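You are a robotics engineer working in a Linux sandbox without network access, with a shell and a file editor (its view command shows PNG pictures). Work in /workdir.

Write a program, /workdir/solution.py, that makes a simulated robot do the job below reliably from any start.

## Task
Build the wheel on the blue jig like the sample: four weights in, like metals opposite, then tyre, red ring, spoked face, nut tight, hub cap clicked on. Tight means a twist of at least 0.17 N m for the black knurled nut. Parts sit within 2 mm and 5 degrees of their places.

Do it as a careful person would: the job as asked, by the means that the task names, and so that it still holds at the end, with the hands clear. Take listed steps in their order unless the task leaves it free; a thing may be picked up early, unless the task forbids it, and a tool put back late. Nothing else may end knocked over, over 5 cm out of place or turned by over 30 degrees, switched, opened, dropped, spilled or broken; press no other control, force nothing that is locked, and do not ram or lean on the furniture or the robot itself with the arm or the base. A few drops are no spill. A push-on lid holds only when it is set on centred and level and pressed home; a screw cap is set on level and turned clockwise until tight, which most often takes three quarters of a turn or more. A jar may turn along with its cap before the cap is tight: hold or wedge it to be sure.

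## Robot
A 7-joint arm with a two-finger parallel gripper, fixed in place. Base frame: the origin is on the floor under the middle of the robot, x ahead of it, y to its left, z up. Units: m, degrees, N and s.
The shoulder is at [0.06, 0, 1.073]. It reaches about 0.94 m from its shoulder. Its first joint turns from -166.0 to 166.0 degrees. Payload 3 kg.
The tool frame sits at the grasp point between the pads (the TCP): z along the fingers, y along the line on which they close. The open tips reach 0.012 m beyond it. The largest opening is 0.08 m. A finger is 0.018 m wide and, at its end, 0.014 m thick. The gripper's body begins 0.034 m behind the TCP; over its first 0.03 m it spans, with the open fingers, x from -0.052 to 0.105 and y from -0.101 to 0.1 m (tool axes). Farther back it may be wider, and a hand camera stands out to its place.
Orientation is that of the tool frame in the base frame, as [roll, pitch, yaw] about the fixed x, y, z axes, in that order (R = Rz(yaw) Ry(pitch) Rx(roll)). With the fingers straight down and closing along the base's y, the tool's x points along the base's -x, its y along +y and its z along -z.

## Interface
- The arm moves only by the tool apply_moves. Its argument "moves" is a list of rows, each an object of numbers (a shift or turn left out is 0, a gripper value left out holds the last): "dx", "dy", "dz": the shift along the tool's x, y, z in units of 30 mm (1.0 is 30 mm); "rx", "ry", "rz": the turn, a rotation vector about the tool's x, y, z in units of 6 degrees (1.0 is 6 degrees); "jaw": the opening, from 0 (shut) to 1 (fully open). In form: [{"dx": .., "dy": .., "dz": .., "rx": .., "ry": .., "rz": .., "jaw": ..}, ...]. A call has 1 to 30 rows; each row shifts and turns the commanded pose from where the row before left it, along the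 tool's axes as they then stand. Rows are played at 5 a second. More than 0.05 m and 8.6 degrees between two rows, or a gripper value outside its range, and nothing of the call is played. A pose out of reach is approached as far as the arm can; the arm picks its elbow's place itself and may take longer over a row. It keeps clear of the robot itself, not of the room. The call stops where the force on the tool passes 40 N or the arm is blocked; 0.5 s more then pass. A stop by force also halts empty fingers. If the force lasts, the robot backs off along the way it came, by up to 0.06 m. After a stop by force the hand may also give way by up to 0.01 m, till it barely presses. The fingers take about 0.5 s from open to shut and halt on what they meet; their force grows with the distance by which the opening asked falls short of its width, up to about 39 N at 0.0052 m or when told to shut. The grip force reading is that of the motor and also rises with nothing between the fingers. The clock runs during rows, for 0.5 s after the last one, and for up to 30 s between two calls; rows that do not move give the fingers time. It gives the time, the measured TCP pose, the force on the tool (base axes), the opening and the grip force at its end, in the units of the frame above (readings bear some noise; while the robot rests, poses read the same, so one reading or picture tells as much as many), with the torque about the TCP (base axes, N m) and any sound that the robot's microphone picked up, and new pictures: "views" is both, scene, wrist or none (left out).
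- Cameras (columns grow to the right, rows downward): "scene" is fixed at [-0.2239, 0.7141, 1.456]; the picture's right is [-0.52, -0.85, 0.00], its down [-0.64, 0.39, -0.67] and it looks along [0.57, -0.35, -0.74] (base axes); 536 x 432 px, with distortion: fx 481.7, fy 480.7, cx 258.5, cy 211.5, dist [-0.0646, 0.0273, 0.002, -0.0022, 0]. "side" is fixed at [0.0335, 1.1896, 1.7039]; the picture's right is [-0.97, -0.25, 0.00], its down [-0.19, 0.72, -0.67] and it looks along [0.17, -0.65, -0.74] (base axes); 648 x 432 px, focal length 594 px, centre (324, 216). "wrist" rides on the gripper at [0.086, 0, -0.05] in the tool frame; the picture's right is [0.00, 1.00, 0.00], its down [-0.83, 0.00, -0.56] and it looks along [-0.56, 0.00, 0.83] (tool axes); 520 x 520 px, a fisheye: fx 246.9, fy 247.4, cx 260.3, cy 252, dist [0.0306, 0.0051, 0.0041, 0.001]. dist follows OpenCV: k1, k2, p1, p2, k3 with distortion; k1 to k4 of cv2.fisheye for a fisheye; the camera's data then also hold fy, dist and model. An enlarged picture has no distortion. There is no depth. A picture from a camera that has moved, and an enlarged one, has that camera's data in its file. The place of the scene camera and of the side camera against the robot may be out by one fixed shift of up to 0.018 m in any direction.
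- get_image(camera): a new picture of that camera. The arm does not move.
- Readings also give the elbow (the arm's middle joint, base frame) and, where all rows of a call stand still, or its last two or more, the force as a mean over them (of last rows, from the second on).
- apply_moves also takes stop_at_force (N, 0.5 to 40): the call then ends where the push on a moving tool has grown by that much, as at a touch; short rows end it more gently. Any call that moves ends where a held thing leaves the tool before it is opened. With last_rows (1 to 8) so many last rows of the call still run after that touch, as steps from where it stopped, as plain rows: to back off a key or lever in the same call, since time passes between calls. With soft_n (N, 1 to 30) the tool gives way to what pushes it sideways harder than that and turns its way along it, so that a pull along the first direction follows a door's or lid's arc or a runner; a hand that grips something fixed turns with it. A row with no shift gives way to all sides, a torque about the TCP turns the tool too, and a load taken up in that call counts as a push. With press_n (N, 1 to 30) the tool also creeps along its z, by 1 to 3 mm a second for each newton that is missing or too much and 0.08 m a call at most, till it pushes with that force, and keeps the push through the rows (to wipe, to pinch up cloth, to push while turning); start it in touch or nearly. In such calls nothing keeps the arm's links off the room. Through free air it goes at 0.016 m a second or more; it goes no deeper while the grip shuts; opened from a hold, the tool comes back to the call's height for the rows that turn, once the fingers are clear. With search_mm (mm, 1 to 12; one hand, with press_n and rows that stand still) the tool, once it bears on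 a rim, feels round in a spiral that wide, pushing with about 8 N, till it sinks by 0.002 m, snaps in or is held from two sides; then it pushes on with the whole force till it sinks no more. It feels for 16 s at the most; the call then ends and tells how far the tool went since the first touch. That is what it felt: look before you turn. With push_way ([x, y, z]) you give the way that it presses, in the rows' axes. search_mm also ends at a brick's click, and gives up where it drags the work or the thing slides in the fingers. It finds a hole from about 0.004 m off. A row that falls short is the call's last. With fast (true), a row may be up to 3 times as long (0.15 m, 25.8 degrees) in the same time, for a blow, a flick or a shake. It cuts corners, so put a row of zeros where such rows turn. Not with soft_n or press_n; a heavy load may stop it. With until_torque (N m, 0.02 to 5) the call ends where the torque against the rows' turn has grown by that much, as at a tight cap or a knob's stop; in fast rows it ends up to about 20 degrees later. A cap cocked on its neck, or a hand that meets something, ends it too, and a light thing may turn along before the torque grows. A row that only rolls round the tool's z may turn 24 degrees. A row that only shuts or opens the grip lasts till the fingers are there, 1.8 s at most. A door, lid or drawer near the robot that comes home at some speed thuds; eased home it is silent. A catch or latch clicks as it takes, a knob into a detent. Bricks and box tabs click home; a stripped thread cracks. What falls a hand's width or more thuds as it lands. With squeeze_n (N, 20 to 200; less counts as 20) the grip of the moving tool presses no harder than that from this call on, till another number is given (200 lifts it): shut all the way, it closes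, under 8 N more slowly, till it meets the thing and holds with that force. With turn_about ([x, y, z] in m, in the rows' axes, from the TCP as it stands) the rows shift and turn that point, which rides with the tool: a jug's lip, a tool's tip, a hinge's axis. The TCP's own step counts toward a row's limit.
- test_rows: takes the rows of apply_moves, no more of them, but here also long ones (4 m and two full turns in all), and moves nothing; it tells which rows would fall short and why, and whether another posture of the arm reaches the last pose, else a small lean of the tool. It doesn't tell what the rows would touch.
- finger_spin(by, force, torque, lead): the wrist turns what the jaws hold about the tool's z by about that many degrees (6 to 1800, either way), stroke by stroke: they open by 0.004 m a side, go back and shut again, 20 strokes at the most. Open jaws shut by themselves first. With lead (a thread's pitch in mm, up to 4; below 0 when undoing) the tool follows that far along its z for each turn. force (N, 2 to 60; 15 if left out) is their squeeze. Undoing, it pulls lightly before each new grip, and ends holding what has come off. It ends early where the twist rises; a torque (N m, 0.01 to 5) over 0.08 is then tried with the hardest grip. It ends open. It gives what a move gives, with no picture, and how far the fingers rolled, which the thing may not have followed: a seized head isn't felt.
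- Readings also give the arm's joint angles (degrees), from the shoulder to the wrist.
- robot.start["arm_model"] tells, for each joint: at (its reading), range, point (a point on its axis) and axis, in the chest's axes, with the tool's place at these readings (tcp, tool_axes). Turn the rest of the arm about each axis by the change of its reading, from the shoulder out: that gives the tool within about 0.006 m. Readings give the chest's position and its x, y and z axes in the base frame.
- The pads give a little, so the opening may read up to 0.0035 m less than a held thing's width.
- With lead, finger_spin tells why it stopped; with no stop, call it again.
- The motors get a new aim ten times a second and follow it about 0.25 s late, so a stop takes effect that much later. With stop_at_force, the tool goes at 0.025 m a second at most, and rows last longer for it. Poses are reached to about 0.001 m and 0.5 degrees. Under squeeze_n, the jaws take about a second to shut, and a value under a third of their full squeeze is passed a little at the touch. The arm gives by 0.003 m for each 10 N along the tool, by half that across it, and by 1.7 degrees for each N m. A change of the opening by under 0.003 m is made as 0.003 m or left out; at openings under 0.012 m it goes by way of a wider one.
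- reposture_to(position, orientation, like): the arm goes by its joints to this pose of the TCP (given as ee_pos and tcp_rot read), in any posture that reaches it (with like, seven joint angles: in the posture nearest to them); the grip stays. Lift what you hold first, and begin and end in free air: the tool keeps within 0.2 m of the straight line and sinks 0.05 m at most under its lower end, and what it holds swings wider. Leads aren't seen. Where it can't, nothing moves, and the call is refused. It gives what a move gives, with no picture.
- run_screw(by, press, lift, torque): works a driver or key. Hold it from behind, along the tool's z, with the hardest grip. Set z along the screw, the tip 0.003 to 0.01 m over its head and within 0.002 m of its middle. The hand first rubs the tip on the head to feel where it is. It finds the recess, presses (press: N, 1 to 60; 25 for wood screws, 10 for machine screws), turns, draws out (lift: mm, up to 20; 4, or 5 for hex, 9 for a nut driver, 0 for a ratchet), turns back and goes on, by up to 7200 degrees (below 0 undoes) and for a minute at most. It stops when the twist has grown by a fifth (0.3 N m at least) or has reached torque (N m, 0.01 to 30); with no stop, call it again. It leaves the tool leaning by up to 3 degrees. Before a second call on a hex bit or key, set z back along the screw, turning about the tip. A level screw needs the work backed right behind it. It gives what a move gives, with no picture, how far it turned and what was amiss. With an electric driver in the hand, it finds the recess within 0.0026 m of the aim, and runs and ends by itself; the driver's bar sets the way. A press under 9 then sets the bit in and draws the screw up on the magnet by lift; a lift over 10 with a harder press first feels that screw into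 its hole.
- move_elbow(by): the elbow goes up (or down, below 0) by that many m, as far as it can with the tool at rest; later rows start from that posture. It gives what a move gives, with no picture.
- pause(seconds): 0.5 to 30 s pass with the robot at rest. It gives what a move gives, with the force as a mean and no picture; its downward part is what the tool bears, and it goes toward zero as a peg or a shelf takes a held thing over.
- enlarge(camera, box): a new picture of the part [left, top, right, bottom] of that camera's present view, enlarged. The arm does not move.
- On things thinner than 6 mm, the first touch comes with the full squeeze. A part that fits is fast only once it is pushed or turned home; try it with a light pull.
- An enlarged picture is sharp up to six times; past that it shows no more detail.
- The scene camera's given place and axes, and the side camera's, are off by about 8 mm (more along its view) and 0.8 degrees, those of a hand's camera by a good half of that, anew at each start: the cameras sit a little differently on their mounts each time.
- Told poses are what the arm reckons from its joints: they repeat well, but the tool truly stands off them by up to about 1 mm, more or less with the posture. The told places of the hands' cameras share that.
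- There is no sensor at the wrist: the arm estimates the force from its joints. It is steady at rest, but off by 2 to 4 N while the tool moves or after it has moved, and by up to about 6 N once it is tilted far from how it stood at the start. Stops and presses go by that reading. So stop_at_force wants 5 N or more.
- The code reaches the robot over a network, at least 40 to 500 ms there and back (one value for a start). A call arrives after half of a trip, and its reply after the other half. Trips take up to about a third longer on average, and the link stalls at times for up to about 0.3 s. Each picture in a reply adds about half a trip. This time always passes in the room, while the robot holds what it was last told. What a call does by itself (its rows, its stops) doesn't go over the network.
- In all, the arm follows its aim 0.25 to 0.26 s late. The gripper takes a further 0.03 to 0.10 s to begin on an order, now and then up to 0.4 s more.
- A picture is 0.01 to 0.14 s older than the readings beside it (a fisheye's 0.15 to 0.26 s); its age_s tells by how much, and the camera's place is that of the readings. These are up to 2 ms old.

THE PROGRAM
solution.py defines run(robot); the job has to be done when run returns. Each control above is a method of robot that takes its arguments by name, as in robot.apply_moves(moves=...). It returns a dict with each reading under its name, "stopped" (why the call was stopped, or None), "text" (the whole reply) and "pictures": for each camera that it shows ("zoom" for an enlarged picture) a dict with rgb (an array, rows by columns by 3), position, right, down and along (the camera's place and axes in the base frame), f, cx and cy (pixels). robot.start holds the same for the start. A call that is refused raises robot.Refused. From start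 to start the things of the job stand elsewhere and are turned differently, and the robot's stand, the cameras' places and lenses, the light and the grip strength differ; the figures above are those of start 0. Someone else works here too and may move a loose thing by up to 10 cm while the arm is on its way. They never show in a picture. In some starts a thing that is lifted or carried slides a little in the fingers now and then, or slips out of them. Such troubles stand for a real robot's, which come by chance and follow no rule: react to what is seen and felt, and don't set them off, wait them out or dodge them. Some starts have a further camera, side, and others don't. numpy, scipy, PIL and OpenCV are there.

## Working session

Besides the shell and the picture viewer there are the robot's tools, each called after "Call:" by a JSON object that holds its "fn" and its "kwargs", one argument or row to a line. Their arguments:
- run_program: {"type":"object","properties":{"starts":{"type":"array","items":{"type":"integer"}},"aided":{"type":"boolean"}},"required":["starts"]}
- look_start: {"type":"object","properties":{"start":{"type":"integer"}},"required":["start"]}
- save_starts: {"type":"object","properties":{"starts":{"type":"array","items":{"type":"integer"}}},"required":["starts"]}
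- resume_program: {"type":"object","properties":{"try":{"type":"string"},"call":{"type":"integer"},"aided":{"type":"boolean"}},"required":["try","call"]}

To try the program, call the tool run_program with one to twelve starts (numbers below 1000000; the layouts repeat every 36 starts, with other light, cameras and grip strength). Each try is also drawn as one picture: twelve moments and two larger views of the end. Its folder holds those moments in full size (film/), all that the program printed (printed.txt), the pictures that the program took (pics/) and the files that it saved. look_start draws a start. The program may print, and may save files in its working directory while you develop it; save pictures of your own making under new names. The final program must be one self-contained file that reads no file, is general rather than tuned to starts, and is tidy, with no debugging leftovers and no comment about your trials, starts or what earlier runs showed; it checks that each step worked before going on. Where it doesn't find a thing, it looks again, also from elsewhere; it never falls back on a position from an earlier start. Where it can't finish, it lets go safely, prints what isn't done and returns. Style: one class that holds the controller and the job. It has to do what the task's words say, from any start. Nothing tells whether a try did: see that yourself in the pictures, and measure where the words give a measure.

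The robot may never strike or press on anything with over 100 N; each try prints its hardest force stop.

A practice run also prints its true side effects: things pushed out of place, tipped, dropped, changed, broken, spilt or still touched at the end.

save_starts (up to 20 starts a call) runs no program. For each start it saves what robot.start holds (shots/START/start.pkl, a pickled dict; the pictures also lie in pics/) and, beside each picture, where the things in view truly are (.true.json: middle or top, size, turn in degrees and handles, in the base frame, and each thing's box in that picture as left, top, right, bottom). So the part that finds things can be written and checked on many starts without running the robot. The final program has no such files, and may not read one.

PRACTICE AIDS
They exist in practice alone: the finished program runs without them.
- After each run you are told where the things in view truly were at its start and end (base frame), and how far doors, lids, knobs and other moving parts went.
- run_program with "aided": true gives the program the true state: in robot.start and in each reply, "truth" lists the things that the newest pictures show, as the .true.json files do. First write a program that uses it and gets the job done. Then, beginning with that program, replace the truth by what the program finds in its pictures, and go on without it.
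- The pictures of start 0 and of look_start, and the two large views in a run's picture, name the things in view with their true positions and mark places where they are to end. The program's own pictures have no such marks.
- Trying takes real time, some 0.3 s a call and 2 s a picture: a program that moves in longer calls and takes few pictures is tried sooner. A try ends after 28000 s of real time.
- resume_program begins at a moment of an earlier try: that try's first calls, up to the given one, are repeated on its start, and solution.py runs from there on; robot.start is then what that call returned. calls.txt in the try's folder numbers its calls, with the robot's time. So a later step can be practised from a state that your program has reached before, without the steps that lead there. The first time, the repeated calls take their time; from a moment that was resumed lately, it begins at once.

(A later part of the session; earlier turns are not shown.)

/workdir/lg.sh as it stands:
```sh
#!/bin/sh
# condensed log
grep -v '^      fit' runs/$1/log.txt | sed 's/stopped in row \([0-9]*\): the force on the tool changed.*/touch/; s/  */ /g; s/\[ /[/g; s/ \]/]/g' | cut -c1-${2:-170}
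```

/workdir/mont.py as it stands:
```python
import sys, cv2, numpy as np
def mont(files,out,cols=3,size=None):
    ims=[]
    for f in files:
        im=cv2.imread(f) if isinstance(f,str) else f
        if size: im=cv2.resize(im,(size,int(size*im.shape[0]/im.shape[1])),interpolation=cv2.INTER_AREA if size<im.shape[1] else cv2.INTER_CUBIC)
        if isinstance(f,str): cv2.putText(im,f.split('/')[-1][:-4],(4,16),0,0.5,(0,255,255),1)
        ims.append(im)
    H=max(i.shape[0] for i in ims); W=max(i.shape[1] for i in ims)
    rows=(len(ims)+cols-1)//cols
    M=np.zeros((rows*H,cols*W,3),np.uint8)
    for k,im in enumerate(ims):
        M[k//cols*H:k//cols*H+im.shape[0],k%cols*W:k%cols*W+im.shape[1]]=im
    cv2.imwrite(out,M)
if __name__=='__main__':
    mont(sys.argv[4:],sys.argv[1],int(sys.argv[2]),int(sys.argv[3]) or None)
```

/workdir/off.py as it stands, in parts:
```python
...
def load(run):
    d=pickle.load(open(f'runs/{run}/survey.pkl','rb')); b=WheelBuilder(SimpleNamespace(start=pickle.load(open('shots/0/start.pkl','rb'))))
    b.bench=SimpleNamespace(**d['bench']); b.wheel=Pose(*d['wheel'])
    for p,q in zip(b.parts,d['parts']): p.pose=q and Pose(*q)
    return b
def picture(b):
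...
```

Call:
{"fn": "run_program", "kwargs": {
  "starts": [207,210,211,212,213,214,215,216,217,218,219,220],
  "aided": true
}}

```text
start 207: the program ran to its end; ended at 930 s after 440 calls; force stops 0; side effects: none; picture: runs/068_start207/film.png
truly, at the start (base frame, m): brass wheel weight middle [0.312, 0.684, 0.763], turned 133.0 degrees; brass wheel weight middle [0.346, 0.623, 0.763], turned -21.0 degrees; steel wheel weight middle [0.381, 0.709, 0.763], turned 151.0 degrees; steel wheel weight middle [0.458, 0.758, 0.767], turned 0.0 degrees; knobbly crawler tyre middle [0.421, 0.629, 0.768], turned 5.0 degrees; red bead ring middle [0.273, 0.574, 0.754], turned -64.0 degrees; spoked wheel face middle [0.288, 0.749, 0.754], turned 60.0 degrees; black knurled nut middle [0.235, 0.68, 0.757], turned -94.0 degrees; yellow hub cap middle [0.374, 0.542, 0.755], turned -100.0 degrees; brake knob middle [-0.074, 0.866, 0.909], turned to -0.0 degrees (shut -120.0, open 120.0); steering rate knob middle [-0.093, 0.878, 0.919], turned to -0.0 degrees (shut -120.0, open 120.0); throttle rate knob middle [-0.083, 0.894, 0.919], turned to -0.0 degrees (shut -120.0, open 120.0); fresh cell middle [0.192, 0.85, 0.759], turned 0.0 degrees; fresh cell middle [0.211, 0.85, 0.759], turned 0.0 degrees; fresh cell middle [0.229, 0.85, 0.759], turned 0.0 degrees; cell tray middle [0.22, 0.85, 0.759], turned 0.0 degrees
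truly, at the end (base frame, m): brass wheel weight middle [0.529, 0.72, 0.794], turned 139.0 degrees; brass wheel weight middle [0.561, 0.72, 0.794], turned 4.0 degrees; steel wheel weight middle [0.545, 0.704, 0.794], turned -158.0 degrees; steel wheel weight middle [0.545, 0.736, 0.794], turned 43.0 degrees; knobbly crawler tyre middle [0.545, 0.72, 0.794], turned 15.0 degrees; red bead ring middle [0.546, 0.72, 0.812], turned -23.0 degrees; spoked wheel face middle [0.545, 0.72, 0.816], turned 122.0 degrees; black knurled nut middle [0.545, 0.72, 0.827], turned -112.0 degrees; yellow hub cap middle [0.545, 0.72, 0.836], turned -47.0 degrees; grey rim barrel middle [0.545, 0.72, 0.799], turned 0.0 degrees; wooden weight block middle [0.407, 0.758, 0.756], turned 0.0 degrees; sample sign middle [0.71, 0.675, 0.763], turned 0.0 degrees; finished sample wheel middle [0.71, 0.77, 0.788], turned 0.0 degrees; steel parts dish middle [0.43, 0.885, 0.771], turned 0.0 degrees; parts scale tare button middle [0.705, 0.884, 0.769], slid to -0.0 (shut 0.0, open 0.002); parts scale middle [0.65, 0.97, 0.759], turned 0.0 degrees
truly, parts that move: brake knob turns from -120 (shut) to 120 (open) degrees: -0 at the start, -0 to -0 on the way, -0 at the end; steering rate knob turns from -120 (shut) to 120 (open) degrees: -0 at the start, -0 to -0 on the way, -0 at the end; throttle rate knob turns from -120 (shut) to 120 (open) degrees: -0 at the start, -0 to -0 on the way, -0 at the end; throttle trim knob turns from -120 (shut) to 120 (open) degrees: -0 at the start, -0 to -0 on the way, -0 at the end; steering trim knob turns from -120 (shut) to 120 (open) degrees: -0 at the start, -0 to -0 on the way, -0 at the end; parts scale tare button slides from 0 (shut) to 2 (open)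 mm: -0 at the start, -0 to -0 on the way, -0 at the end
The wheel is built.

start 210: the program ran to its end; ended at 499 s after 308 calls; force stops 0; side effects: none; picture: runs/068_start210/film.png
truly, at the start (base frame, m): brass wheel weight middle [0.435, 0.366, 0.763], turned -51.0 degrees; brass wheel weight middle [0.483, 0.223, 0.763], turned -14.0 degrees; steel wheel weight middle [0.512, 0.104, 0.763], turned 15.0 degrees; steel wheel weight middle [0.405, 0.34, 0.763], turned -136.0 degrees; knobbly crawler tyre middle [0.57, 0.192, 0.768], turned -61.0 degrees; red bead ring middle [0.476, 0.318, 0.754], turned -93.0 degrees; spoked wheel face middle [0.527, 0.4, 0.754], turned -42.0 degrees; black knurled nut middle [0.654, 0.109, 0.757], turned 105.0 degrees; yellow hub cap middle [0.4, 0.275, 0.755], turned -149.0 degrees; brake knob middle [0.383, 0.7, 0.909], turned to -0.0 degrees (shut -120.0, open 120.0); steering rate knob middle [0.378, 0.722, 0.919], turned to -0.0 degrees (shut -120.0, open 120.0); throttle rate knob middle [0.396, 0.726, 0.919], turned to -0.0 degrees (shut -120.0, open 120.0); steering trim knob middle [0.372, 0.744, 0.929], turned to -0.0 degrees (shut -120.0, open 120.0); throttle trim knob middle [0.391, 0.748, 0.929], turned to -0.0 degrees (shut -120.0, open 120.0); transmitter middle [0.379, 0.76, 0.846], turned -76.0 degrees; steering wheel middle [0.404, 0.793, 0.902], turned to -0.0 degrees (shut 0.0, open 35.0)
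truly, at the end (base frame, m): brass wheel weight middle [0.707, 0.17, 0.794], turned -84.0 degrees; brass wheel weight middle [0.729, 0.147, 0.794], turned -26.0 degrees; steel wheel weight middle [0.729, 0.17, 0.794], turned -90.0 degrees; steel wheel weight middle [0.707, 0.147, 0.794], turned 103.0 degrees; knobbly crawler tyre middle [0.718, 0.158, 0.794], turned -68.0 degrees; red bead ring middle [0.718, 0.158, 0.812], turned -115.0 degrees; spoked wheel face middle [0.718, 0.159, 0.816], turned -90.0 degrees; black knurled nut middle [0.718, 0.159, 0.827], turned -44.0 degrees; yellow hub cap middle [0.718, 0.159, 0.836], turned -172.0 degrees; grey rim barrel middle [0.718, 0.159, 0.799], turned -45.0 degrees; wooden weight block middle [0.647, 0.284, 0.756], turned -45.0 degrees; sample sign middle [0.803, 0.011, 0.763], turned -45.0 degrees; finished sample wheel middle [0.87, 0.078, 0.788], turned -45.0 degrees; steel parts dish middle [0.753, 0.357, 0.771], turned -45.0 degrees; parts scale tare button middle [0.947, 0.162, 0.769], slid to -0.0 (shut 0.0, open 0.002); parts scale middle [0.969, 0.262, 0.759], turned -45.0 degrees
truly, parts that move: brake knob turns from -120 (shut) to 120 (open) degrees: -0 at the start, -0 to -0 on the way, -0 at the end; steering rate knob turns from -120 (shut) to 120 (open) degrees: -0 at the start, -0 to -0 on the way, -0 at the end; throttle rate knob turns from -120 (shut) to 120 (open) degrees: -0 at the start, -0 to -0 on the way, -0 at the end; steering trim knob turns from -120 (shut) to 120 (open) degrees: -0 at the start, -0 to -0 on the way, -0 at the end; throttle trim knob turns from -120 (shut) to 120 (open) degrees: -0 at the start, -0 to -0 on the way, -0 at the end; steering wheel turns from 0 (shut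) to 35 (open) degrees: -0 at the start, -0 to -0 on the way, -0 at the end; top amber parts case right latch turns from 0 (shut) to 90 (open) degrees: -0 at the start, -0 to -0 on the way, -0 at the end; middle amber parts case right latch turns from 0 (shut) to 90 (open) degrees: -0 at the start, -0 to -0 on the way, -0 at the end
The wheel is built.

start 211: the program ran to its end; ended at 313 s after 167 calls; force stops 0; side effects: none; picture: runs/068_start211/film.png
truly, at the start (base frame, m): brass wheel weight middle [0.077, 0.701, 0.763], turned 14.0 degrees; brass wheel weight middle [0.26, 0.581, 0.763], turned 165.0 degrees; steel wheel weight middle [0.204, 0.651, 0.763], turned -7.0 degrees; steel wheel weight middle [0.168, 0.671, 0.763], turned -42.0 degrees; knobbly crawler tyre middle [0.282, 0.663, 0.768], turned -8.0 degrees; red bead ring middle [0.067, 0.643, 0.754], turned 91.0 degrees; spoked wheel face middle [0.137, 0.76, 0.754], turned -11.0 degrees; black knurled nut middle [0.396, 0.805, 0.757], turned 133.0 degrees; yellow hub cap middle [0.307, 0.561, 0.755], turned -118.0 degrees
truly, at the end (base frame, m): brass wheel weight middle [0.077, 0.701, 0.763], turned 14.0 degrees; brass wheel weight middle [0.26, 0.581, 0.763], turned 165.0 degrees; steel wheel weight middle [0.204, 0.651, 0.763], turned -7.0 degrees; steel wheel weight middle [0.168, 0.671, 0.763], turned -42.0 degrees; knobbly crawler tyre middle [0.282, 0.663, 0.768], turned -8.0 degrees; red bead ring middle [0.067, 0.643, 0.754], turned 91.0 degrees; spoked wheel face middle [0.137, 0.76, 0.754], turned -11.0 degrees; black knurled nut middle [0.405, 0.824, 0.757], turned -179.0 degrees; yellow hub cap middle [0.307, 0.561, 0.755], turned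 -118.0 degrees; grey rim barrel middle [0.395, 0.72, 0.799], turned 0.0 degrees; wooden weight block middle [0.257, 0.758, 0.756], turned 0.0 degrees; steel parts dish middle [0.28, 0.885, 0.771], turned 0.0 degrees; finished sample wheel middle [0.56, 0.77, 0.788], turned 0.0 degrees; parts scale tare button middle [0.555, 0.884, 0.769], slid to -0.0 (shut 0.0, open 0.002); sample sign middle [0.56, 0.675, 0.763], turned 0.0 degrees; parts scale middle [0.5, 0.97, 0.759], turned 0.0 degrees
truly, parts that move: brake knob turns from -120 (shut) to 120 (open) degrees: -0 at the start, -0 to -0 on the way, -0 at the end; throttle rate knob turns from -120 (shut) to 120 (open) degrees: -0 at the start, -0 to -0 on the way, -0 at the end; parts scale tare button slides from 0 (shut) to 2 (open) mm: -0 at the start, -0 to -0 on the way, -0 at the end
Trying again: the fingers didn't close on the nut
Trying again: the hand can't get at the nut
Trying again: the hand can't get at the nut
Trying again: the hand can't get at the nut
Trying again: the hand can't get at the nut
Giving up: the hand can't get at the nut
Not done: brass weight, brass weight, steel weight, steel weight, tyre, red ring, spoked face, nut, hub cap

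start 212: the program ran to its end; ended at 579 s after 321 calls; force stops 0; side effects: none; picture: runs/068_start212/film.png
truly, at the start (base frame, m): brass wheel weight middle [0.372, 0.589, 0.763], turned 57.0 degrees; brass wheel weight middle [0.141, 0.507, 0.763], turned 133.0 degrees; steel wheel weight middle [0.219, 0.494, 0.763], turned 161.0 degrees; steel wheel weight middle [0.3, 0.548, 0.763], turned 111.0 degrees; knobbly crawler tyre middle [0.388, 0.473, 0.768], turned -8.0 degrees; red bead ring middle [0.195, 0.564, 0.754], turned -90.0 degrees; spoked wheel face middle [0.189, 0.645, 0.754], turned -167.0 degrees; black knurled nut middle [0.532, 0.455, 0.757], turned 148.0 degrees; yellow hub cap middle [0.278, 0.504, 0.755], turned -75.0 degrees; brake knob middle [-0.124, 0.766, 0.909], turned to -0.0 degrees (shut -120.0, open 120.0); steering rate knob middle [-0.143, 0.778, 0.919], turned to -0.0 degrees (shut -120.0, open 120.0); steering trim knob middle [-0.162, 0.789, 0.929], turned to -0.0 degrees (shut -120.0, open 120.0); throttle rate knob middle [-0.133, 0.794, 0.919], turned to -0.0 degrees (shut -120.0, open 120.0); throttle trim knob middle [-0.153, 0.806, 0.929], turned to -0.0 degrees (shut -120.0, open 120.0); transmitter power switch middle [-0.214, 0.806, 0.899], slid to 0.0 (shut 0.0, open 0.005); transmitter middle [-0.17, 0.805, 0.846], turned -31.0 degrees
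truly, at the end (base frame, m): brass wheel weight middle [0.511, 0.62, 0.794], turned 52.0 degrees; brass wheel weight middle [0.479, 0.62, 0.794], turned 114.0 degrees; steel wheel weight middle [0.495, 0.604, 0.794], turned 60.0 degrees; steel wheel weight middle [0.495, 0.636, 0.794], turned 13.0 degrees; knobbly crawler tyre middle [0.494, 0.621, 0.794], turned -7.0 degrees; red bead ring middle [0.494, 0.62, 0.812], turned -113.0 degrees; spoked wheel face middle [0.495, 0.621, 0.816], turned 160.0 degrees; black knurled nut middle [0.495, 0.62, 0.827], turned 87.0 degrees; yellow hub cap middle [0.495, 0.62, 0.836], turned -84.0 degrees; grey rim barrel middle [0.495, 0.62, 0.799], turned 0.0 degrees; wooden weight block middle [0.357, 0.658, 0.756], turned 0.0 degrees; sample sign middle [0.66, 0.575, 0.763], turned 0.0 degrees; finished sample wheel middle [0.66, 0.67, 0.788], turned 0.0 degrees; steel parts dish middle [0.38, 0.785, 0.771], turned 0.0 degrees; parts scale tare button middle [0.655, 0.784, 0.769], slid to -0.0 (shut 0.0, open 0.002); parts scale middle [0.6, 0.87, 0.759], turned 0.0 degrees
truly, parts that move: brake knob turns from -120 (shut) to 120 (open) degrees: -0 at the start, -0 to -0 on the way, -0 at the end; steering rate knob turns from -120 (shut) to 120 (open) degrees: -0 at the start, -0 to -0 on the way, -0 at the end; steering trim knob turns from -120 (shut) to 120 (open) degrees: -0 at the start, -0 to -0 on the way, -0 at the end; throttle rate knob turns from -120 (shut) to 120 (open) degrees: -0 at the start, -0 to -0 on the way, -0 at the end; throttle trim knob turns from -120 (shut) to 120 (open) degrees: -0 at the start, -0 to -0 on the way, -0 at the end; transmitter power switch slides from 0 (shut) to 5 (open)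 mm: 0 at the start, 0 to 0 on the way, 0 at the end; top amber parts case right latch turns from 0 (shut) to 90 (open) degrees: -0 at the start, -0 to -0 on the way, -0 at the end; middle amber parts case right latch turns from 0 (shut) to 90 (open) degrees: -0 at the start, -0 to -0 on the way, -0 at the end
Trying again: the spoked face slipped out of the fingers
The wheel is built.

start 213: the program ran to its end; ended at 579 s after 322 calls; force stops 0; side effects: none; picture: runs/068_start213/film.png
truly, at the start (base frame, m): brass wheel weight middle [0.324, 0.597, 0.763], turned 53.0 degrees; brass wheel weight middle [0.323, 0.682, 0.763], turned -128.0 degrees; steel wheel weight middle [0.273, 0.664, 0.763], turned -25.0 degrees; steel wheel weight middle [0.429, 0.686, 0.763], turned -45.0 degrees; knobbly crawler tyre middle [0.438, 0.544, 0.768], turned 1.0 degrees; red bead ring middle [0.259, 0.485, 0.754], turned -112.0 degrees; spoked wheel face middle [0.266, 0.609, 0.754], turned 173.0 degrees; black knurled nut middle [0.559, 0.727, 0.757], turned -89.0 degrees; yellow hub cap middle [0.357, 0.519, 0.755], turned -81.0 degrees
truly, at the end (base frame, m): brass wheel weight middle [0.562, 0.62, 0.794], turned 53.0 degrees; brass wheel weight middle [0.53, 0.62, 0.794], turned -135.0 degrees; steel wheel weight middle [0.546, 0.604, 0.794], turned -132.0 degrees; steel wheel weight middle [0.546, 0.636, 0.794], turned -6.0 degrees; knobbly crawler tyre middle [0.546, 0.62, 0.794], turned -1.0 degrees; red bead ring middle [0.546, 0.619, 0.812], turned -133.0 degrees; spoked wheel face middle [0.546, 0.619, 0.816], turned 151.0 degrees; black knurled nut middle [0.545, 0.62, 0.827], turned 150.0 degrees; yellow hub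 cap middle [0.545, 0.62, 0.836], turned -92.0 degrees; grey rim barrel middle [0.545, 0.62, 0.799], turned 0.0 degrees; wooden weight block middle [0.407, 0.658, 0.756], turned 0.0 degrees; sample sign middle [0.71, 0.575, 0.763], turned 0.0 degrees; finished sample wheel middle [0.71, 0.67, 0.788], turned 0.0 degrees; steel parts dish middle [0.43, 0.786, 0.771], turned 0.0 degrees; parts scale tare button middle [0.705, 0.784, 0.769], slid to -0.0 (shut 0.0, open 0.002); fresh cell middle [0.248, 0.75, 0.759], turned 0.0 degrees
truly, parts that move: brake knob turns from -120 (shut) to 120 (open) degrees: -0 at the start, -0 to -0 on the way, -0 at the end; top amber parts case right latch turns from 0 (shut) to 90 (open) degrees: -0 at the start, -0 to -0 on the way, -0 at the end; middle amber parts case right latch turns from 0 (shut) to 90 (open) degrees: -0 at the start, -0 to -0 on the way, -0 at the end; parts scale tare button slides from 0 (shut) to 2 (open) mm: -0 at the start, -0 to -0 on the way, -0 at the end; card flap turns from -15 (shut) to 120 (open) degrees: -0 at the start, -0 to -0 on the way, -0 at the end
The wheel is built.

start 214: the program ran to its end; ended at 578 s after 324 calls; force stops 0; side effects: none; picture: runs/068_start214/film.png
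truly, at the start (base frame, m): brass wheel weight middle [0.441, 0.614, 0.763], turned 143.0 degrees; brass wheel weight middle [0.34, 0.575, 0.763], turned -106.0 degrees; steel wheel weight middle [0.406, 0.594, 0.763], turned -96.0 degrees; steel wheel weight middle [0.32, 0.529, 0.763], turned 167.0 degrees; knobbly crawler tyre middle [0.393, 0.472, 0.768], turned -1.0 degrees; red bead ring middle [0.231, 0.551, 0.754], turned -121.0 degrees; spoked wheel face middle [0.273, 0.668, 0.754], turned -91.0 degrees; black knurled nut middle [0.636, 0.585, 0.757], turned -140.0 degrees; yellow hub cap middle [0.524, 0.463, 0.755], turned -70.0 degrees
truly, at the end (base frame, m): brass wheel weight middle [0.561, 0.62, 0.794], turned 147.0 degrees; brass wheel weight middle [0.529, 0.621, 0.794], turned -111.0 degrees; steel wheel weight middle [0.545, 0.636, 0.794], turned 176.0 degrees; steel wheel weight middle [0.545, 0.605, 0.794], turned 78.0 degrees; knobbly crawler tyre middle [0.545, 0.62, 0.794], turned -1.0 degrees; red bead ring middle [0.544, 0.621, 0.812], turned -146.0 degrees; spoked wheel face middle [0.544, 0.621, 0.816], turned -80.0 degrees; black knurled nut middle [0.545, 0.62, 0.827], turned 25.0 degrees; yellow hub cap middle [0.545, 0.62, 0.836], turned -64.0 degrees; grey rim barrel middle [0.545, 0.62, 0.799], turned 0.0 degrees; wooden weight block middle [0.407, 0.658, 0.756], turned 0.0 degrees; sample sign middle [0.71, 0.575, 0.763], turned 0.0 degrees; finished sample wheel middle [0.71, 0.67, 0.788], turned 0.0 degrees; steel parts dish middle [0.43, 0.785, 0.771], turned 0.0 degrees; parts scale tare button middle [0.705, 0.784, 0.769], slid to -0.0 (shut 0.0, open 0.002); fresh cell middle [0.248, 0.75, 0.759], turned 0.0 degrees
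truly, parts that move: brake knob turns from -120 (shut) to 120 (open) degrees: -0 at the start, -0 to -0 on the way, -0 at the end; steering rate knob turns from -120 (shut) to 120 (open) degrees: -0 at the start, -0 to -0 on the way, -0 at the end; top amber parts case right latch turns from 0 (shut) to 90 (open) degrees: -0 at the start, -0 to -0 on the way, -0 at the end; middle amber parts case right latch turns from 0 (shut) to 90 (open) degrees: -0 at the start, -0 to -0 on the way, -0 at the end; parts scale tare button slides from 0 (shut) to 2 (open) mm: -0 at the start, -0 to -0 on the way, -0 at the end
The wheel is built.

start 215: the program ran to its end; ended at 542 s after 312 calls; force stops 0; side effects: none; picture: runs/068_start215/film.png
truly, at the start (base frame, m): brass wheel weight middle [0.604, 0.37, 0.763], turned -11.0 degrees; brass wheel weight middle [0.576, 0.274, 0.763], turned -47.0 degrees; steel wheel weight middle [0.62, 0.249, 0.763], turned 116.0 degrees; steel wheel weight middle [0.516, 0.317, 0.763], turned 82.0 degrees; knobbly crawler tyre middle [0.57, 0.164, 0.768], turned -32.0 degrees; red bead ring middle [0.4, 0.307, 0.754], turned 86.0 degrees; spoked wheel face middle [0.507, 0.41, 0.754], turned -134.0 degrees; black knurled nut middle [0.612, 0.079, 0.757], turned 67.0 degrees; yellow hub cap middle [0.505, 0.232, 0.755], turned 32.0 degrees
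truly, at the end (base frame, m): brass wheel weight middle [0.707, 0.171, 0.794], turned -18.0 degrees; brass wheel weight middle [0.729, 0.148, 0.794], turned -54.0 degrees; steel wheel weight middle [0.729, 0.17, 0.794], turned 13.0 degrees; steel wheel weight middle [0.707, 0.148, 0.794], turned -27.0 degrees; knobbly crawler tyre middle [0.717, 0.159, 0.794], turned -39.0 degrees; red bead ring middle [0.717, 0.159, 0.812], turned 61.0 degrees; spoked wheel face middle [0.718, 0.159, 0.816], turned -167.0 degrees; black knurled nut middle [0.718, 0.159, 0.827], turned -36.0 degrees; yellow hub cap middle [0.718, 0.159, 0.836], turned 18.0 degrees; grey rim barrel middle [0.718, 0.159, 0.799], turned -46.0 degrees; wooden weight block middle [0.647, 0.284, 0.756], turned -45.0 degrees; sample sign middle [0.803, 0.011, 0.763], turned -45.0 degrees; finished sample wheel middle [0.87, 0.078, 0.788], turned -45.0 degrees; steel parts dish middle [0.753, 0.357, 0.771], turned -45.0 degrees; parts scale tare button middle [0.947, 0.162, 0.769], slid to -0.0 (shut 0.0, open 0.002); parts scale middle [0.969, 0.262, 0.759], turned -45.0 degrees
truly, parts that move: brake knob turns from -120 (shut) to 120 (open) degrees: -0 at the start, -0 to -0 on the way, -0 at the end; top amber parts case right latch turns from 0 (shut) to 90 (open) degrees: -0 at the start, -0 to -0 on the way, -0 at the end; middle amber parts case right latch turns from 0 (shut) to 90 (open) degrees: -0 at the start, -0 to -0 on the way, -0 at the end; parts scale tare button slides from 0 (shut) to 2 (open) mm: -0 at the start, -0 to -0 on the way, -0 at the end
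The wheel is built.

start 216: the program ran to its end; ended at 527 s after 345 calls; force stops 0; side effects: none; picture: runs/068_start216/film.png
truly, at the start (base frame, m): brass wheel weight middle [0.173, 0.458, 0.763], turned -21.0 degrees; brass wheel weight middle [0.138, 0.459, 0.763], turned -23.0 degrees; steel wheel weight middle [0.09, 0.588, 0.763], turned 64.0 degrees; steel wheel weight middle [0.076, 0.662, 0.763], turned -133.0 degrees; knobbly crawler tyre middle [0.269, 0.558, 0.768], turned 152.0 degrees; red bead ring middle [0.124, 0.526, 0.754], turned 13.0 degrees; spoked wheel face middle [0.149, 0.605, 0.754], turned 4.0 degrees; black knurled nut middle [0.396, 0.509, 0.757], turned 124.0 degrees; yellow hub cap middle [0.43, 0.441, 0.755], turned -138.0 degrees; wooden weight block middle [0.257, 0.658, 0.756], turned 0.0 degrees; fresh cell middle [0.079, 0.75, 0.759], turned 0.0 degrees; fresh cell middle [0.098, 0.75, 0.759], turned 0.0 degrees; fresh cell middle [0.06, 0.75, 0.759], turned 0.0 degrees; fresh cell middle [0.041, 0.75, 0.759], turned 0.0 degrees; cell tray middle [0.07, 0.75, 0.759], turned 0.0 degrees
truly, at the end (base frame, m): brass wheel weight middle [0.411, 0.62, 0.794], turned -30.0 degrees; brass wheel weight middle [0.379, 0.62, 0.794], turned -43.0 degrees; steel wheel weight middle [0.396, 0.636, 0.794], turned -52.0 degrees; steel wheel weight middle [0.395, 0.604, 0.794], turned 107.0 degrees; knobbly crawler tyre middle [0.395, 0.62, 0.794], turned 145.0 degrees; red bead ring middle [0.396, 0.62, 0.812], turned -10.0 degrees; spoked wheel face middle [0.396, 0.62, 0.816], turned -23.0 degrees; black knurled nut middle [0.395, 0.62, 0.827], turned 117.0 degrees; yellow hub cap middle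 [0.395, 0.62, 0.836], turned -123.0 degrees; grey rim barrel middle [0.395, 0.62, 0.799], turned -1.0 degrees; wooden weight block middle [0.257, 0.658, 0.756], turned 0.0 degrees; sample sign middle [0.56, 0.575, 0.763], turned 0.0 degrees; finished sample wheel middle [0.56, 0.67, 0.788], turned 0.0 degrees; steel parts dish middle [0.28, 0.785, 0.771], turned 0.0 degrees; parts scale tare button middle [0.555, 0.784, 0.769], slid to -0.0 (shut 0.0, open 0.002); parts scale middle [0.5, 0.87, 0.759], turned 0.0 degrees
truly, parts that move: brake knob turns from -120 (shut) to 120 (open) degrees: -0 at the start, -0 to -0 on the way, -0 at the end; top amber parts case right latch turns from 0 (shut) to 90 (open) degrees: -0 at the start, -0 to -0 on the way, -0 at the end; middle amber parts case right latch turns from 0 (shut) to 90 (open) degrees: -0 at the start, -0 to -0 on the way, -0 at the end; parts scale tare button slides from 0 (shut) to 2 (open) mm: -0 at the start, -0 to -0 on the way, -0 at the end
Trying again: the red ring slipped out of the fingers
The wheel is built.

start 217: the program ran to its end; ended at 589 s after 364 calls; force stops 0; side effects: none; picture: runs/068_start217/film.png
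truly, at the start (base frame, m): brass wheel weight middle [0.227, 0.646, 0.763], turned 71.0 degrees; brass wheel weight middle [0.299, 0.497, 0.763], turned -95.0 degrees; steel wheel weight middle [0.225, 0.506, 0.763], turned 137.0 degrees; steel wheel weight middle [0.245, 0.738, 0.763], turned -11.0 degrees; knobbly crawler tyre middle [0.385, 0.615, 0.768], turned -80.0 degrees; red bead ring middle [0.216, 0.569, 0.754], turned -8.0 degrees; spoked wheel face middle [0.178, 0.675, 0.754], turned -1.0 degrees; black knurled nut middle [0.359, 0.506, 0.757], turned -37.0 degrees; yellow hub cap middle [0.514, 0.504, 0.755], turned -160.0 degrees
truly, at the end (base frame, m): brass wheel weight middle [0.479, 0.67, 0.794], turned 56.0 degrees; brass wheel weight middle [0.51, 0.67, 0.794], turned -93.0 degrees; steel wheel weight middle [0.495, 0.655, 0.794], turned 38.0 degrees; steel wheel weight middle [0.495, 0.686, 0.794], turned -28.0 degrees; knobbly crawler tyre middle [0.494, 0.67, 0.794], turned -84.0 degrees; red bead ring middle [0.494, 0.67, 0.812], turned 46.0 degrees; spoked wheel face middle [0.494, 0.67, 0.816], turned -98.0 degrees; black knurled nut middle [0.495, 0.67, 0.827], turned -108.0 degrees; yellow hub cap middle [0.495, 0.67, 0.836], turned -170.0 degrees; grey rim barrel middle [0.495, 0.67, 0.799], turned 0.0 degrees; wooden weight block middle [0.357, 0.708, 0.756], turned 0.0 degrees; sample sign middle [0.66, 0.625, 0.763], turned 0.0 degrees; finished sample wheel middle [0.66, 0.72, 0.788], turned 0.0 degrees; steel parts dish middle [0.38, 0.835, 0.771], turned 0.0 degrees; parts scale tare button middle [0.655, 0.834, 0.769], slid to -0.0 (shut 0.0, open 0.002); parts scale middle [0.6, 0.92, 0.759], turned 0.0 degrees
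truly, parts that move: brake knob turns from -120 (shut) to 120 (open) degrees: -0 at the start, -0 to -0 on the way, -0 at the end; throttle rate knob turns from -120 (shut) to 120 (open) degrees: -0 at the start, -0 to -0 on the way, -0 at the end; steering rate knob turns from -120 (shut) to 120 (open) degrees: -0 at the start, -0 to -0 on the way, -0 at the end; parts scale tare button slides from 0 (shut) to 2 (open) mm: -0 at the start, -0 to -0 on the way, -0 at the end
Trying again: the steel weight slipped out of the fingers
Trying again: the fingers didn't close on the spoked face
The wheel is built.

start 218: the program ran to its end; ended at 812 s after 425 calls; force stops 0; side effects: none; picture: runs/068_start218/film.png
truly, at the start (base frame, m): brass wheel weight middle [0.038, 0.423, 0.763], turned 107.0 degrees; brass wheel weight middle [0.202, 0.397, 0.763], turned -120.0 degrees; steel wheel weight middle [0.021, 0.467, 0.763], turned 118.0 degrees; steel wheel weight middle [0.174, 0.435, 0.763], turned 39.0 degrees; knobbly crawler tyre middle [0.226, 0.511, 0.768], turned -89.0 degrees; red bead ring middle [0.118, 0.426, 0.754], turned 8.0 degrees; spoked wheel face middle [0.127, 0.546, 0.754], turned -107.0 degrees; black knurled nut middle [0.309, 0.446, 0.757], turned -159.0 degrees; yellow hub cap middle [0.384, 0.413, 0.755], turned 64.0 degrees; fresh cell middle [-0.009, 0.7, 0.759], turned 0.0 degrees; fresh cell middle [0.011, 0.7, 0.759], turned 0.0 degrees; fresh cell middle [0.029, 0.7, 0.759], turned 0.0 degrees; cell tray middle [0.02, 0.7, 0.759], turned 0.0 degrees; fresh cell middle [0.048, 0.7, 0.759], turned 0.0 degrees; wooden weight block middle [0.207, 0.608, 0.756], turned 0.0 degrees; steering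 trim knob middle [-0.312, 0.739, 0.929], turned to -0.0 degrees (shut -120.0, open 120.0)
truly, at the end (base frame, m): brass wheel weight middle [0.329, 0.571, 0.794], turned 75.0 degrees; brass wheel weight middle [0.36, 0.57, 0.794], turned -126.0 degrees; steel wheel weight middle [0.345, 0.554, 0.794], turned -7.0 degrees; steel wheel weight middle [0.346, 0.586, 0.794], turned -69.0 degrees; knobbly crawler tyre middle [0.345, 0.57, 0.794], turned -97.0 degrees; red bead ring middle [0.345, 0.57, 0.812], turned -16.0 degrees; spoked wheel face middle [0.346, 0.57, 0.816], turned -132.0 degrees; black knurled nut middle [0.345, 0.57, 0.827], turned 128.0 degrees; yellow hub cap middle [0.345, 0.57, 0.836], turned 79.0 degrees; grey rim barrel middle [0.345, 0.57, 0.799], turned -1.0 degrees; wooden weight block middle [0.207, 0.608, 0.756], turned 0.0 degrees; sample sign middle [0.51, 0.525, 0.763], turned 0.0 degrees; finished sample wheel middle [0.51, 0.62, 0.788], turned 0.0 degrees; steel parts dish middle [0.23, 0.735, 0.771], turned 0.0 degrees; parts scale tare button middle [0.505, 0.734, 0.769], slid to -0.0 (shut 0.0, open 0.002); parts scale middle [0.45, 0.82, 0.759], turned 0.0 degrees
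truly, parts that move: steering trim knob turns from -120 (shut) to 120 (open) degrees: -0 at the start, -0 to -0 on the way, -0 at the end; top amber parts case right latch turns from 0 (shut) to 90 (open) degrees: -0 at the start, -0 to -0 on the way, -0 at the end; middle amber parts case right latch turns from 0 (shut) to 90 (open) degrees: -0 at the start, -0 to -0 on the way, -0 at the end; parts scale tare button slides from 0 (shut) to 2 (open) mm: -0 at the start, -0 to -0 on the way, -0 at the end
Trying again: the tyre slipped out of the fingers
The wheel is built.

start 219: the program ran to its end; ended at 502 s after 306 calls; force stops 0; side effects: none; picture: runs/068_start219/film.png
truly, at the start (base frame, m): brass wheel weight middle [0.213, 0.805, 0.763], turned 95.0 degrees; brass wheel weight middle [0.174, 0.676, 0.763], turned 172.0 degrees; steel wheel weight middle [0.312, 0.485, 0.763], turned 60.0 degrees; steel wheel weight middle [0.146, 0.583, 0.763], turned 63.0 degrees; knobbly crawler tyre middle [0.325, 0.584, 0.768], turned -4.0 degrees; red bead ring middle [0.218, 0.549, 0.754], turned 19.0 degrees; spoked wheel face middle [0.076, 0.602, 0.754], turned 109.0 degrees; black knurled nut middle [0.233, 0.624, 0.757], turned 157.0 degrees; yellow hub cap middle [0.61, 0.543, 0.755], turned 55.0 degrees
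truly, at the end (base frame, m): brass wheel weight middle [0.461, 0.67, 0.794], turned 50.0 degrees; brass wheel weight middle [0.429, 0.67, 0.794], turned 151.0 degrees; steel wheel weight middle [0.445, 0.686, 0.794], turned -42.0 degrees; steel wheel weight middle [0.445, 0.654, 0.794], turned -49.0 degrees; knobbly crawler tyre middle [0.445, 0.67, 0.794], turned -9.0 degrees; red bead ring middle [0.444, 0.671, 0.812], turned 3.0 degrees; spoked wheel face middle [0.444, 0.67, 0.816], turned 81.0 degrees; black knurled nut middle [0.445, 0.67, 0.827], turned 61.0 degrees; yellow hub cap middle [0.445, 0.67, 0.836], turned 67.0 degrees; grey rim barrel middle [0.445, 0.67, 0.799], turned 1.0 degrees; wooden weight block middle [0.307, 0.708, 0.756], turned 0.0 degrees; sample sign middle [0.61, 0.625, 0.763], turned 0.0 degrees; finished sample wheel middle [0.61, 0.72, 0.788], turned 0.0 degrees; steel parts dish middle [0.33, 0.835, 0.771], turned 0.0 degrees; parts scale tare button middle [0.605, 0.834, 0.769], slid to -0.0 (shut 0.0, open 0.002); parts scale middle [0.55, 0.92, 0.759], turned 0.0 degrees
truly, parts that move: brake knob turns from -120 (shut) to 120 (open) degrees: -0 at the start, -0 to -0 on the way, -0 at the end; throttle rate knob turns from -120 (shut) to 120 (open) degrees: -0 at the start, -0 to -0 on the way, -0 at the end; steering rate knob turns from -120 (shut) to 120 (open) degrees: -0 at the start, -0 to -0 on the way, -0 at the end; parts scale tare button slides from 0 (shut) to 2 (open) mm: -0 at the start, -0 to -0 on the way, -0 at the end
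The wheel is built.

start 220: the program ran to its end; ended at 528 s after 343 calls; force stops 0; side effects: none; picture: runs/068_start220/film.png
truly, at the start (base frame, m): brass wheel weight middle [0.075, 0.557, 0.763], turned 88.0 degrees; brass wheel weight middle [0.074, 0.677, 0.763], turned 148.0 degrees; steel wheel weight middle [0.09, 0.636, 0.763], turned -91.0 degrees; steel wheel weight middle [0.162, 0.665, 0.763], turned -160.0 degrees; knobbly crawler tyre middle [0.282, 0.552, 0.768], turned -35.0 degrees; red bead ring middle [0.111, 0.495, 0.754], turned -74.0 degrees; spoked wheel face middle [0.163, 0.608, 0.754], turned 0.0 degrees; black knurled nut middle [0.392, 0.463, 0.757], turned -76.0 degrees; yellow hub cap middle [0.393, 0.724, 0.755], turned -176.0 degrees; wooden weight block middle [0.257, 0.658, 0.756], turned 0.0 degrees; grey rim barrel middle [0.395, 0.62, 0.799], turned 0.0 degrees
truly, at the end (base frame, m): brass wheel weight middle [0.411, 0.62, 0.794], turned 65.0 degrees; brass wheel weight middle [0.379, 0.621, 0.794], turned 126.0 degrees; steel wheel weight middle [0.395, 0.605, 0.794], turned 143.0 degrees; steel wheel weight middle [0.395, 0.636, 0.794], turned 83.0 degrees; knobbly crawler tyre middle [0.395, 0.62, 0.794], turned -77.0 degrees; red bead ring middle [0.394, 0.621, 0.812], turned -92.0 degrees; spoked wheel face middle [0.395, 0.62, 0.816], turned -13.0 degrees; black knurled nut middle [0.395, 0.62, 0.827], turned -135.0 degrees; yellow hub cap middle [0.395, 0.62, 0.836], turned -118.0 degrees; grey rim barrel middle [0.395, 0.62, 0.799], turned 0.0 degrees; wooden weight block middle [0.256, 0.659, 0.756], turned 0.0 degrees; sample sign middle [0.56, 0.575, 0.763], turned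 0.0 degrees; finished sample wheel middle [0.56, 0.67, 0.788], turned 0.0 degrees; steel parts dish middle [0.28, 0.785, 0.771], turned 0.0 degrees; parts scale tare button middle [0.555, 0.784, 0.769], slid to -0.0 (shut 0.0, open 0.002); parts scale middle [0.5, 0.87, 0.759], turned 0.0 degrees
truly, parts that move: throttle rate knob turns from -120 (shut) to 120 (open) degrees: -0 at the start, -0 to -0 on the way, -0 at the end; brake knob turns from -120 (shut) to 120 (open) degrees: -0 at the start, -0 to -0 on the way, -0 at the end; top amber parts case right latch turns from 0 (shut) to 90 (open) degrees: -0 at the start, -0 to -0 on the way, -0 at the end; middle amber parts case right latch turns from 0 (shut) to 90 (open) degrees: -0 at the start, -0 to -0 on the way, -0 at the end; parts scale tare button slides from 0 (shut) to 2 (open) mm: -0 at the start, -0 to -0 on the way, -0 at the end
Trying again: the tyre slipped out of the fingers
The wheel is built.
```

```bash
cd /workdir; sh lg.sh 068_start211 170 | sed -n '15,60p'; cat > t57.py <<'EOF'
exec(open('off.py').read())
b=load('068_start211')
cv2.imwrite('m.png',picture(b))
EOF
python3 t57.py
```

```text
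 sight steel 14 -> [204.7 649.2 750.] t0 0.8131
 sight steel 14 -> [205. 649.5 750.] t0 0.8516
 sight steel 14 -> [169.5 670.3 750.] t0 0.7474
 sight steel 14 -> [169. 670.2 750.] t0 0.8992
wheel [395.9 718.9 765.9] 0.793 0
 plan tyre -> cost 6 w 25 held 9.7 lean 10>10 roll 0 sw 298>299 tilt 0>0
 plan tyre -> cost 6 w 25 held 9.7 lean 10>10 roll 0 sw 298>299 tilt 0>0
 plan nut -> cost 30 w 24 held 2.9 lean -30>-30 roll 0 sw 161>265 tilt 0>0
 plan nut -> None
131s c76 > move_away nut
 plan nut -> cost 30 w 24 held 2.9 lean -30>-30 roll 0 sw 161>279 tilt 0>0
 sight nut 8 -> [397.1 804. 750.] t0 0.4969
PRINT Trying again: the fingers didn't close on the nut
 changed [12.5 42.5 45.] 0.1
155s c88 > search 
 sight nut 14 -> [406.2 822.9 750.] t0 0.514
 sight nut 14 -> [406.2 822.9 750.] t0 0.4849
FOUND nut [10.2 104.1 -70.5] t0.0 f37 TRUE [9.1 105.1 -8.9] t0 err [1.1 -1.1 -0.2]
 plan nut -> None
 plan nut -> None
175s c101 > move_away nut
 plan nut -> None
 move_away -> False
PRINT Trying again: the hand can't get at the nut
188s c104 > search 
 sight nut 14 -> [406.4 823. 753.] t0 0.5288
 sight nut 14 -> [406. 822.7 750.] t0 0.5032
FOUND nut [10.5 104. -70.5] t0.0 f43 TRUE [9.1 105.1 -8.9] t0 err [1.4 -1.1 -0.2]
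 plan nut -> None
 plan nut -> None
210s c117 > move_away nut
 plan nut -> None
 move_away -> False
PRINT Trying again: the hand can't get at the nut
221s c120 > search 
 sight nut 14 -> [406.4 822.8 752.6] t0 0.5332
 sight nut 14 -> [406.2 822.8 750.] t0 0.5105
FOUND nut [10.6 104.2 -70.5] t0.0 f49 TRUE [9.1 105.1 -8.9] t0 err [1.5 -1. -0.2]
 plan nut -> None
 plan nut -> None
241s c133 > move_away nut
 plan nut -> None
 move_away -> False
PRINT Trying again: the hand can't get at the nut
253s c136 > search 
 sight nut 14 -> [406.2 822.7 750.] t0 0.5245
```

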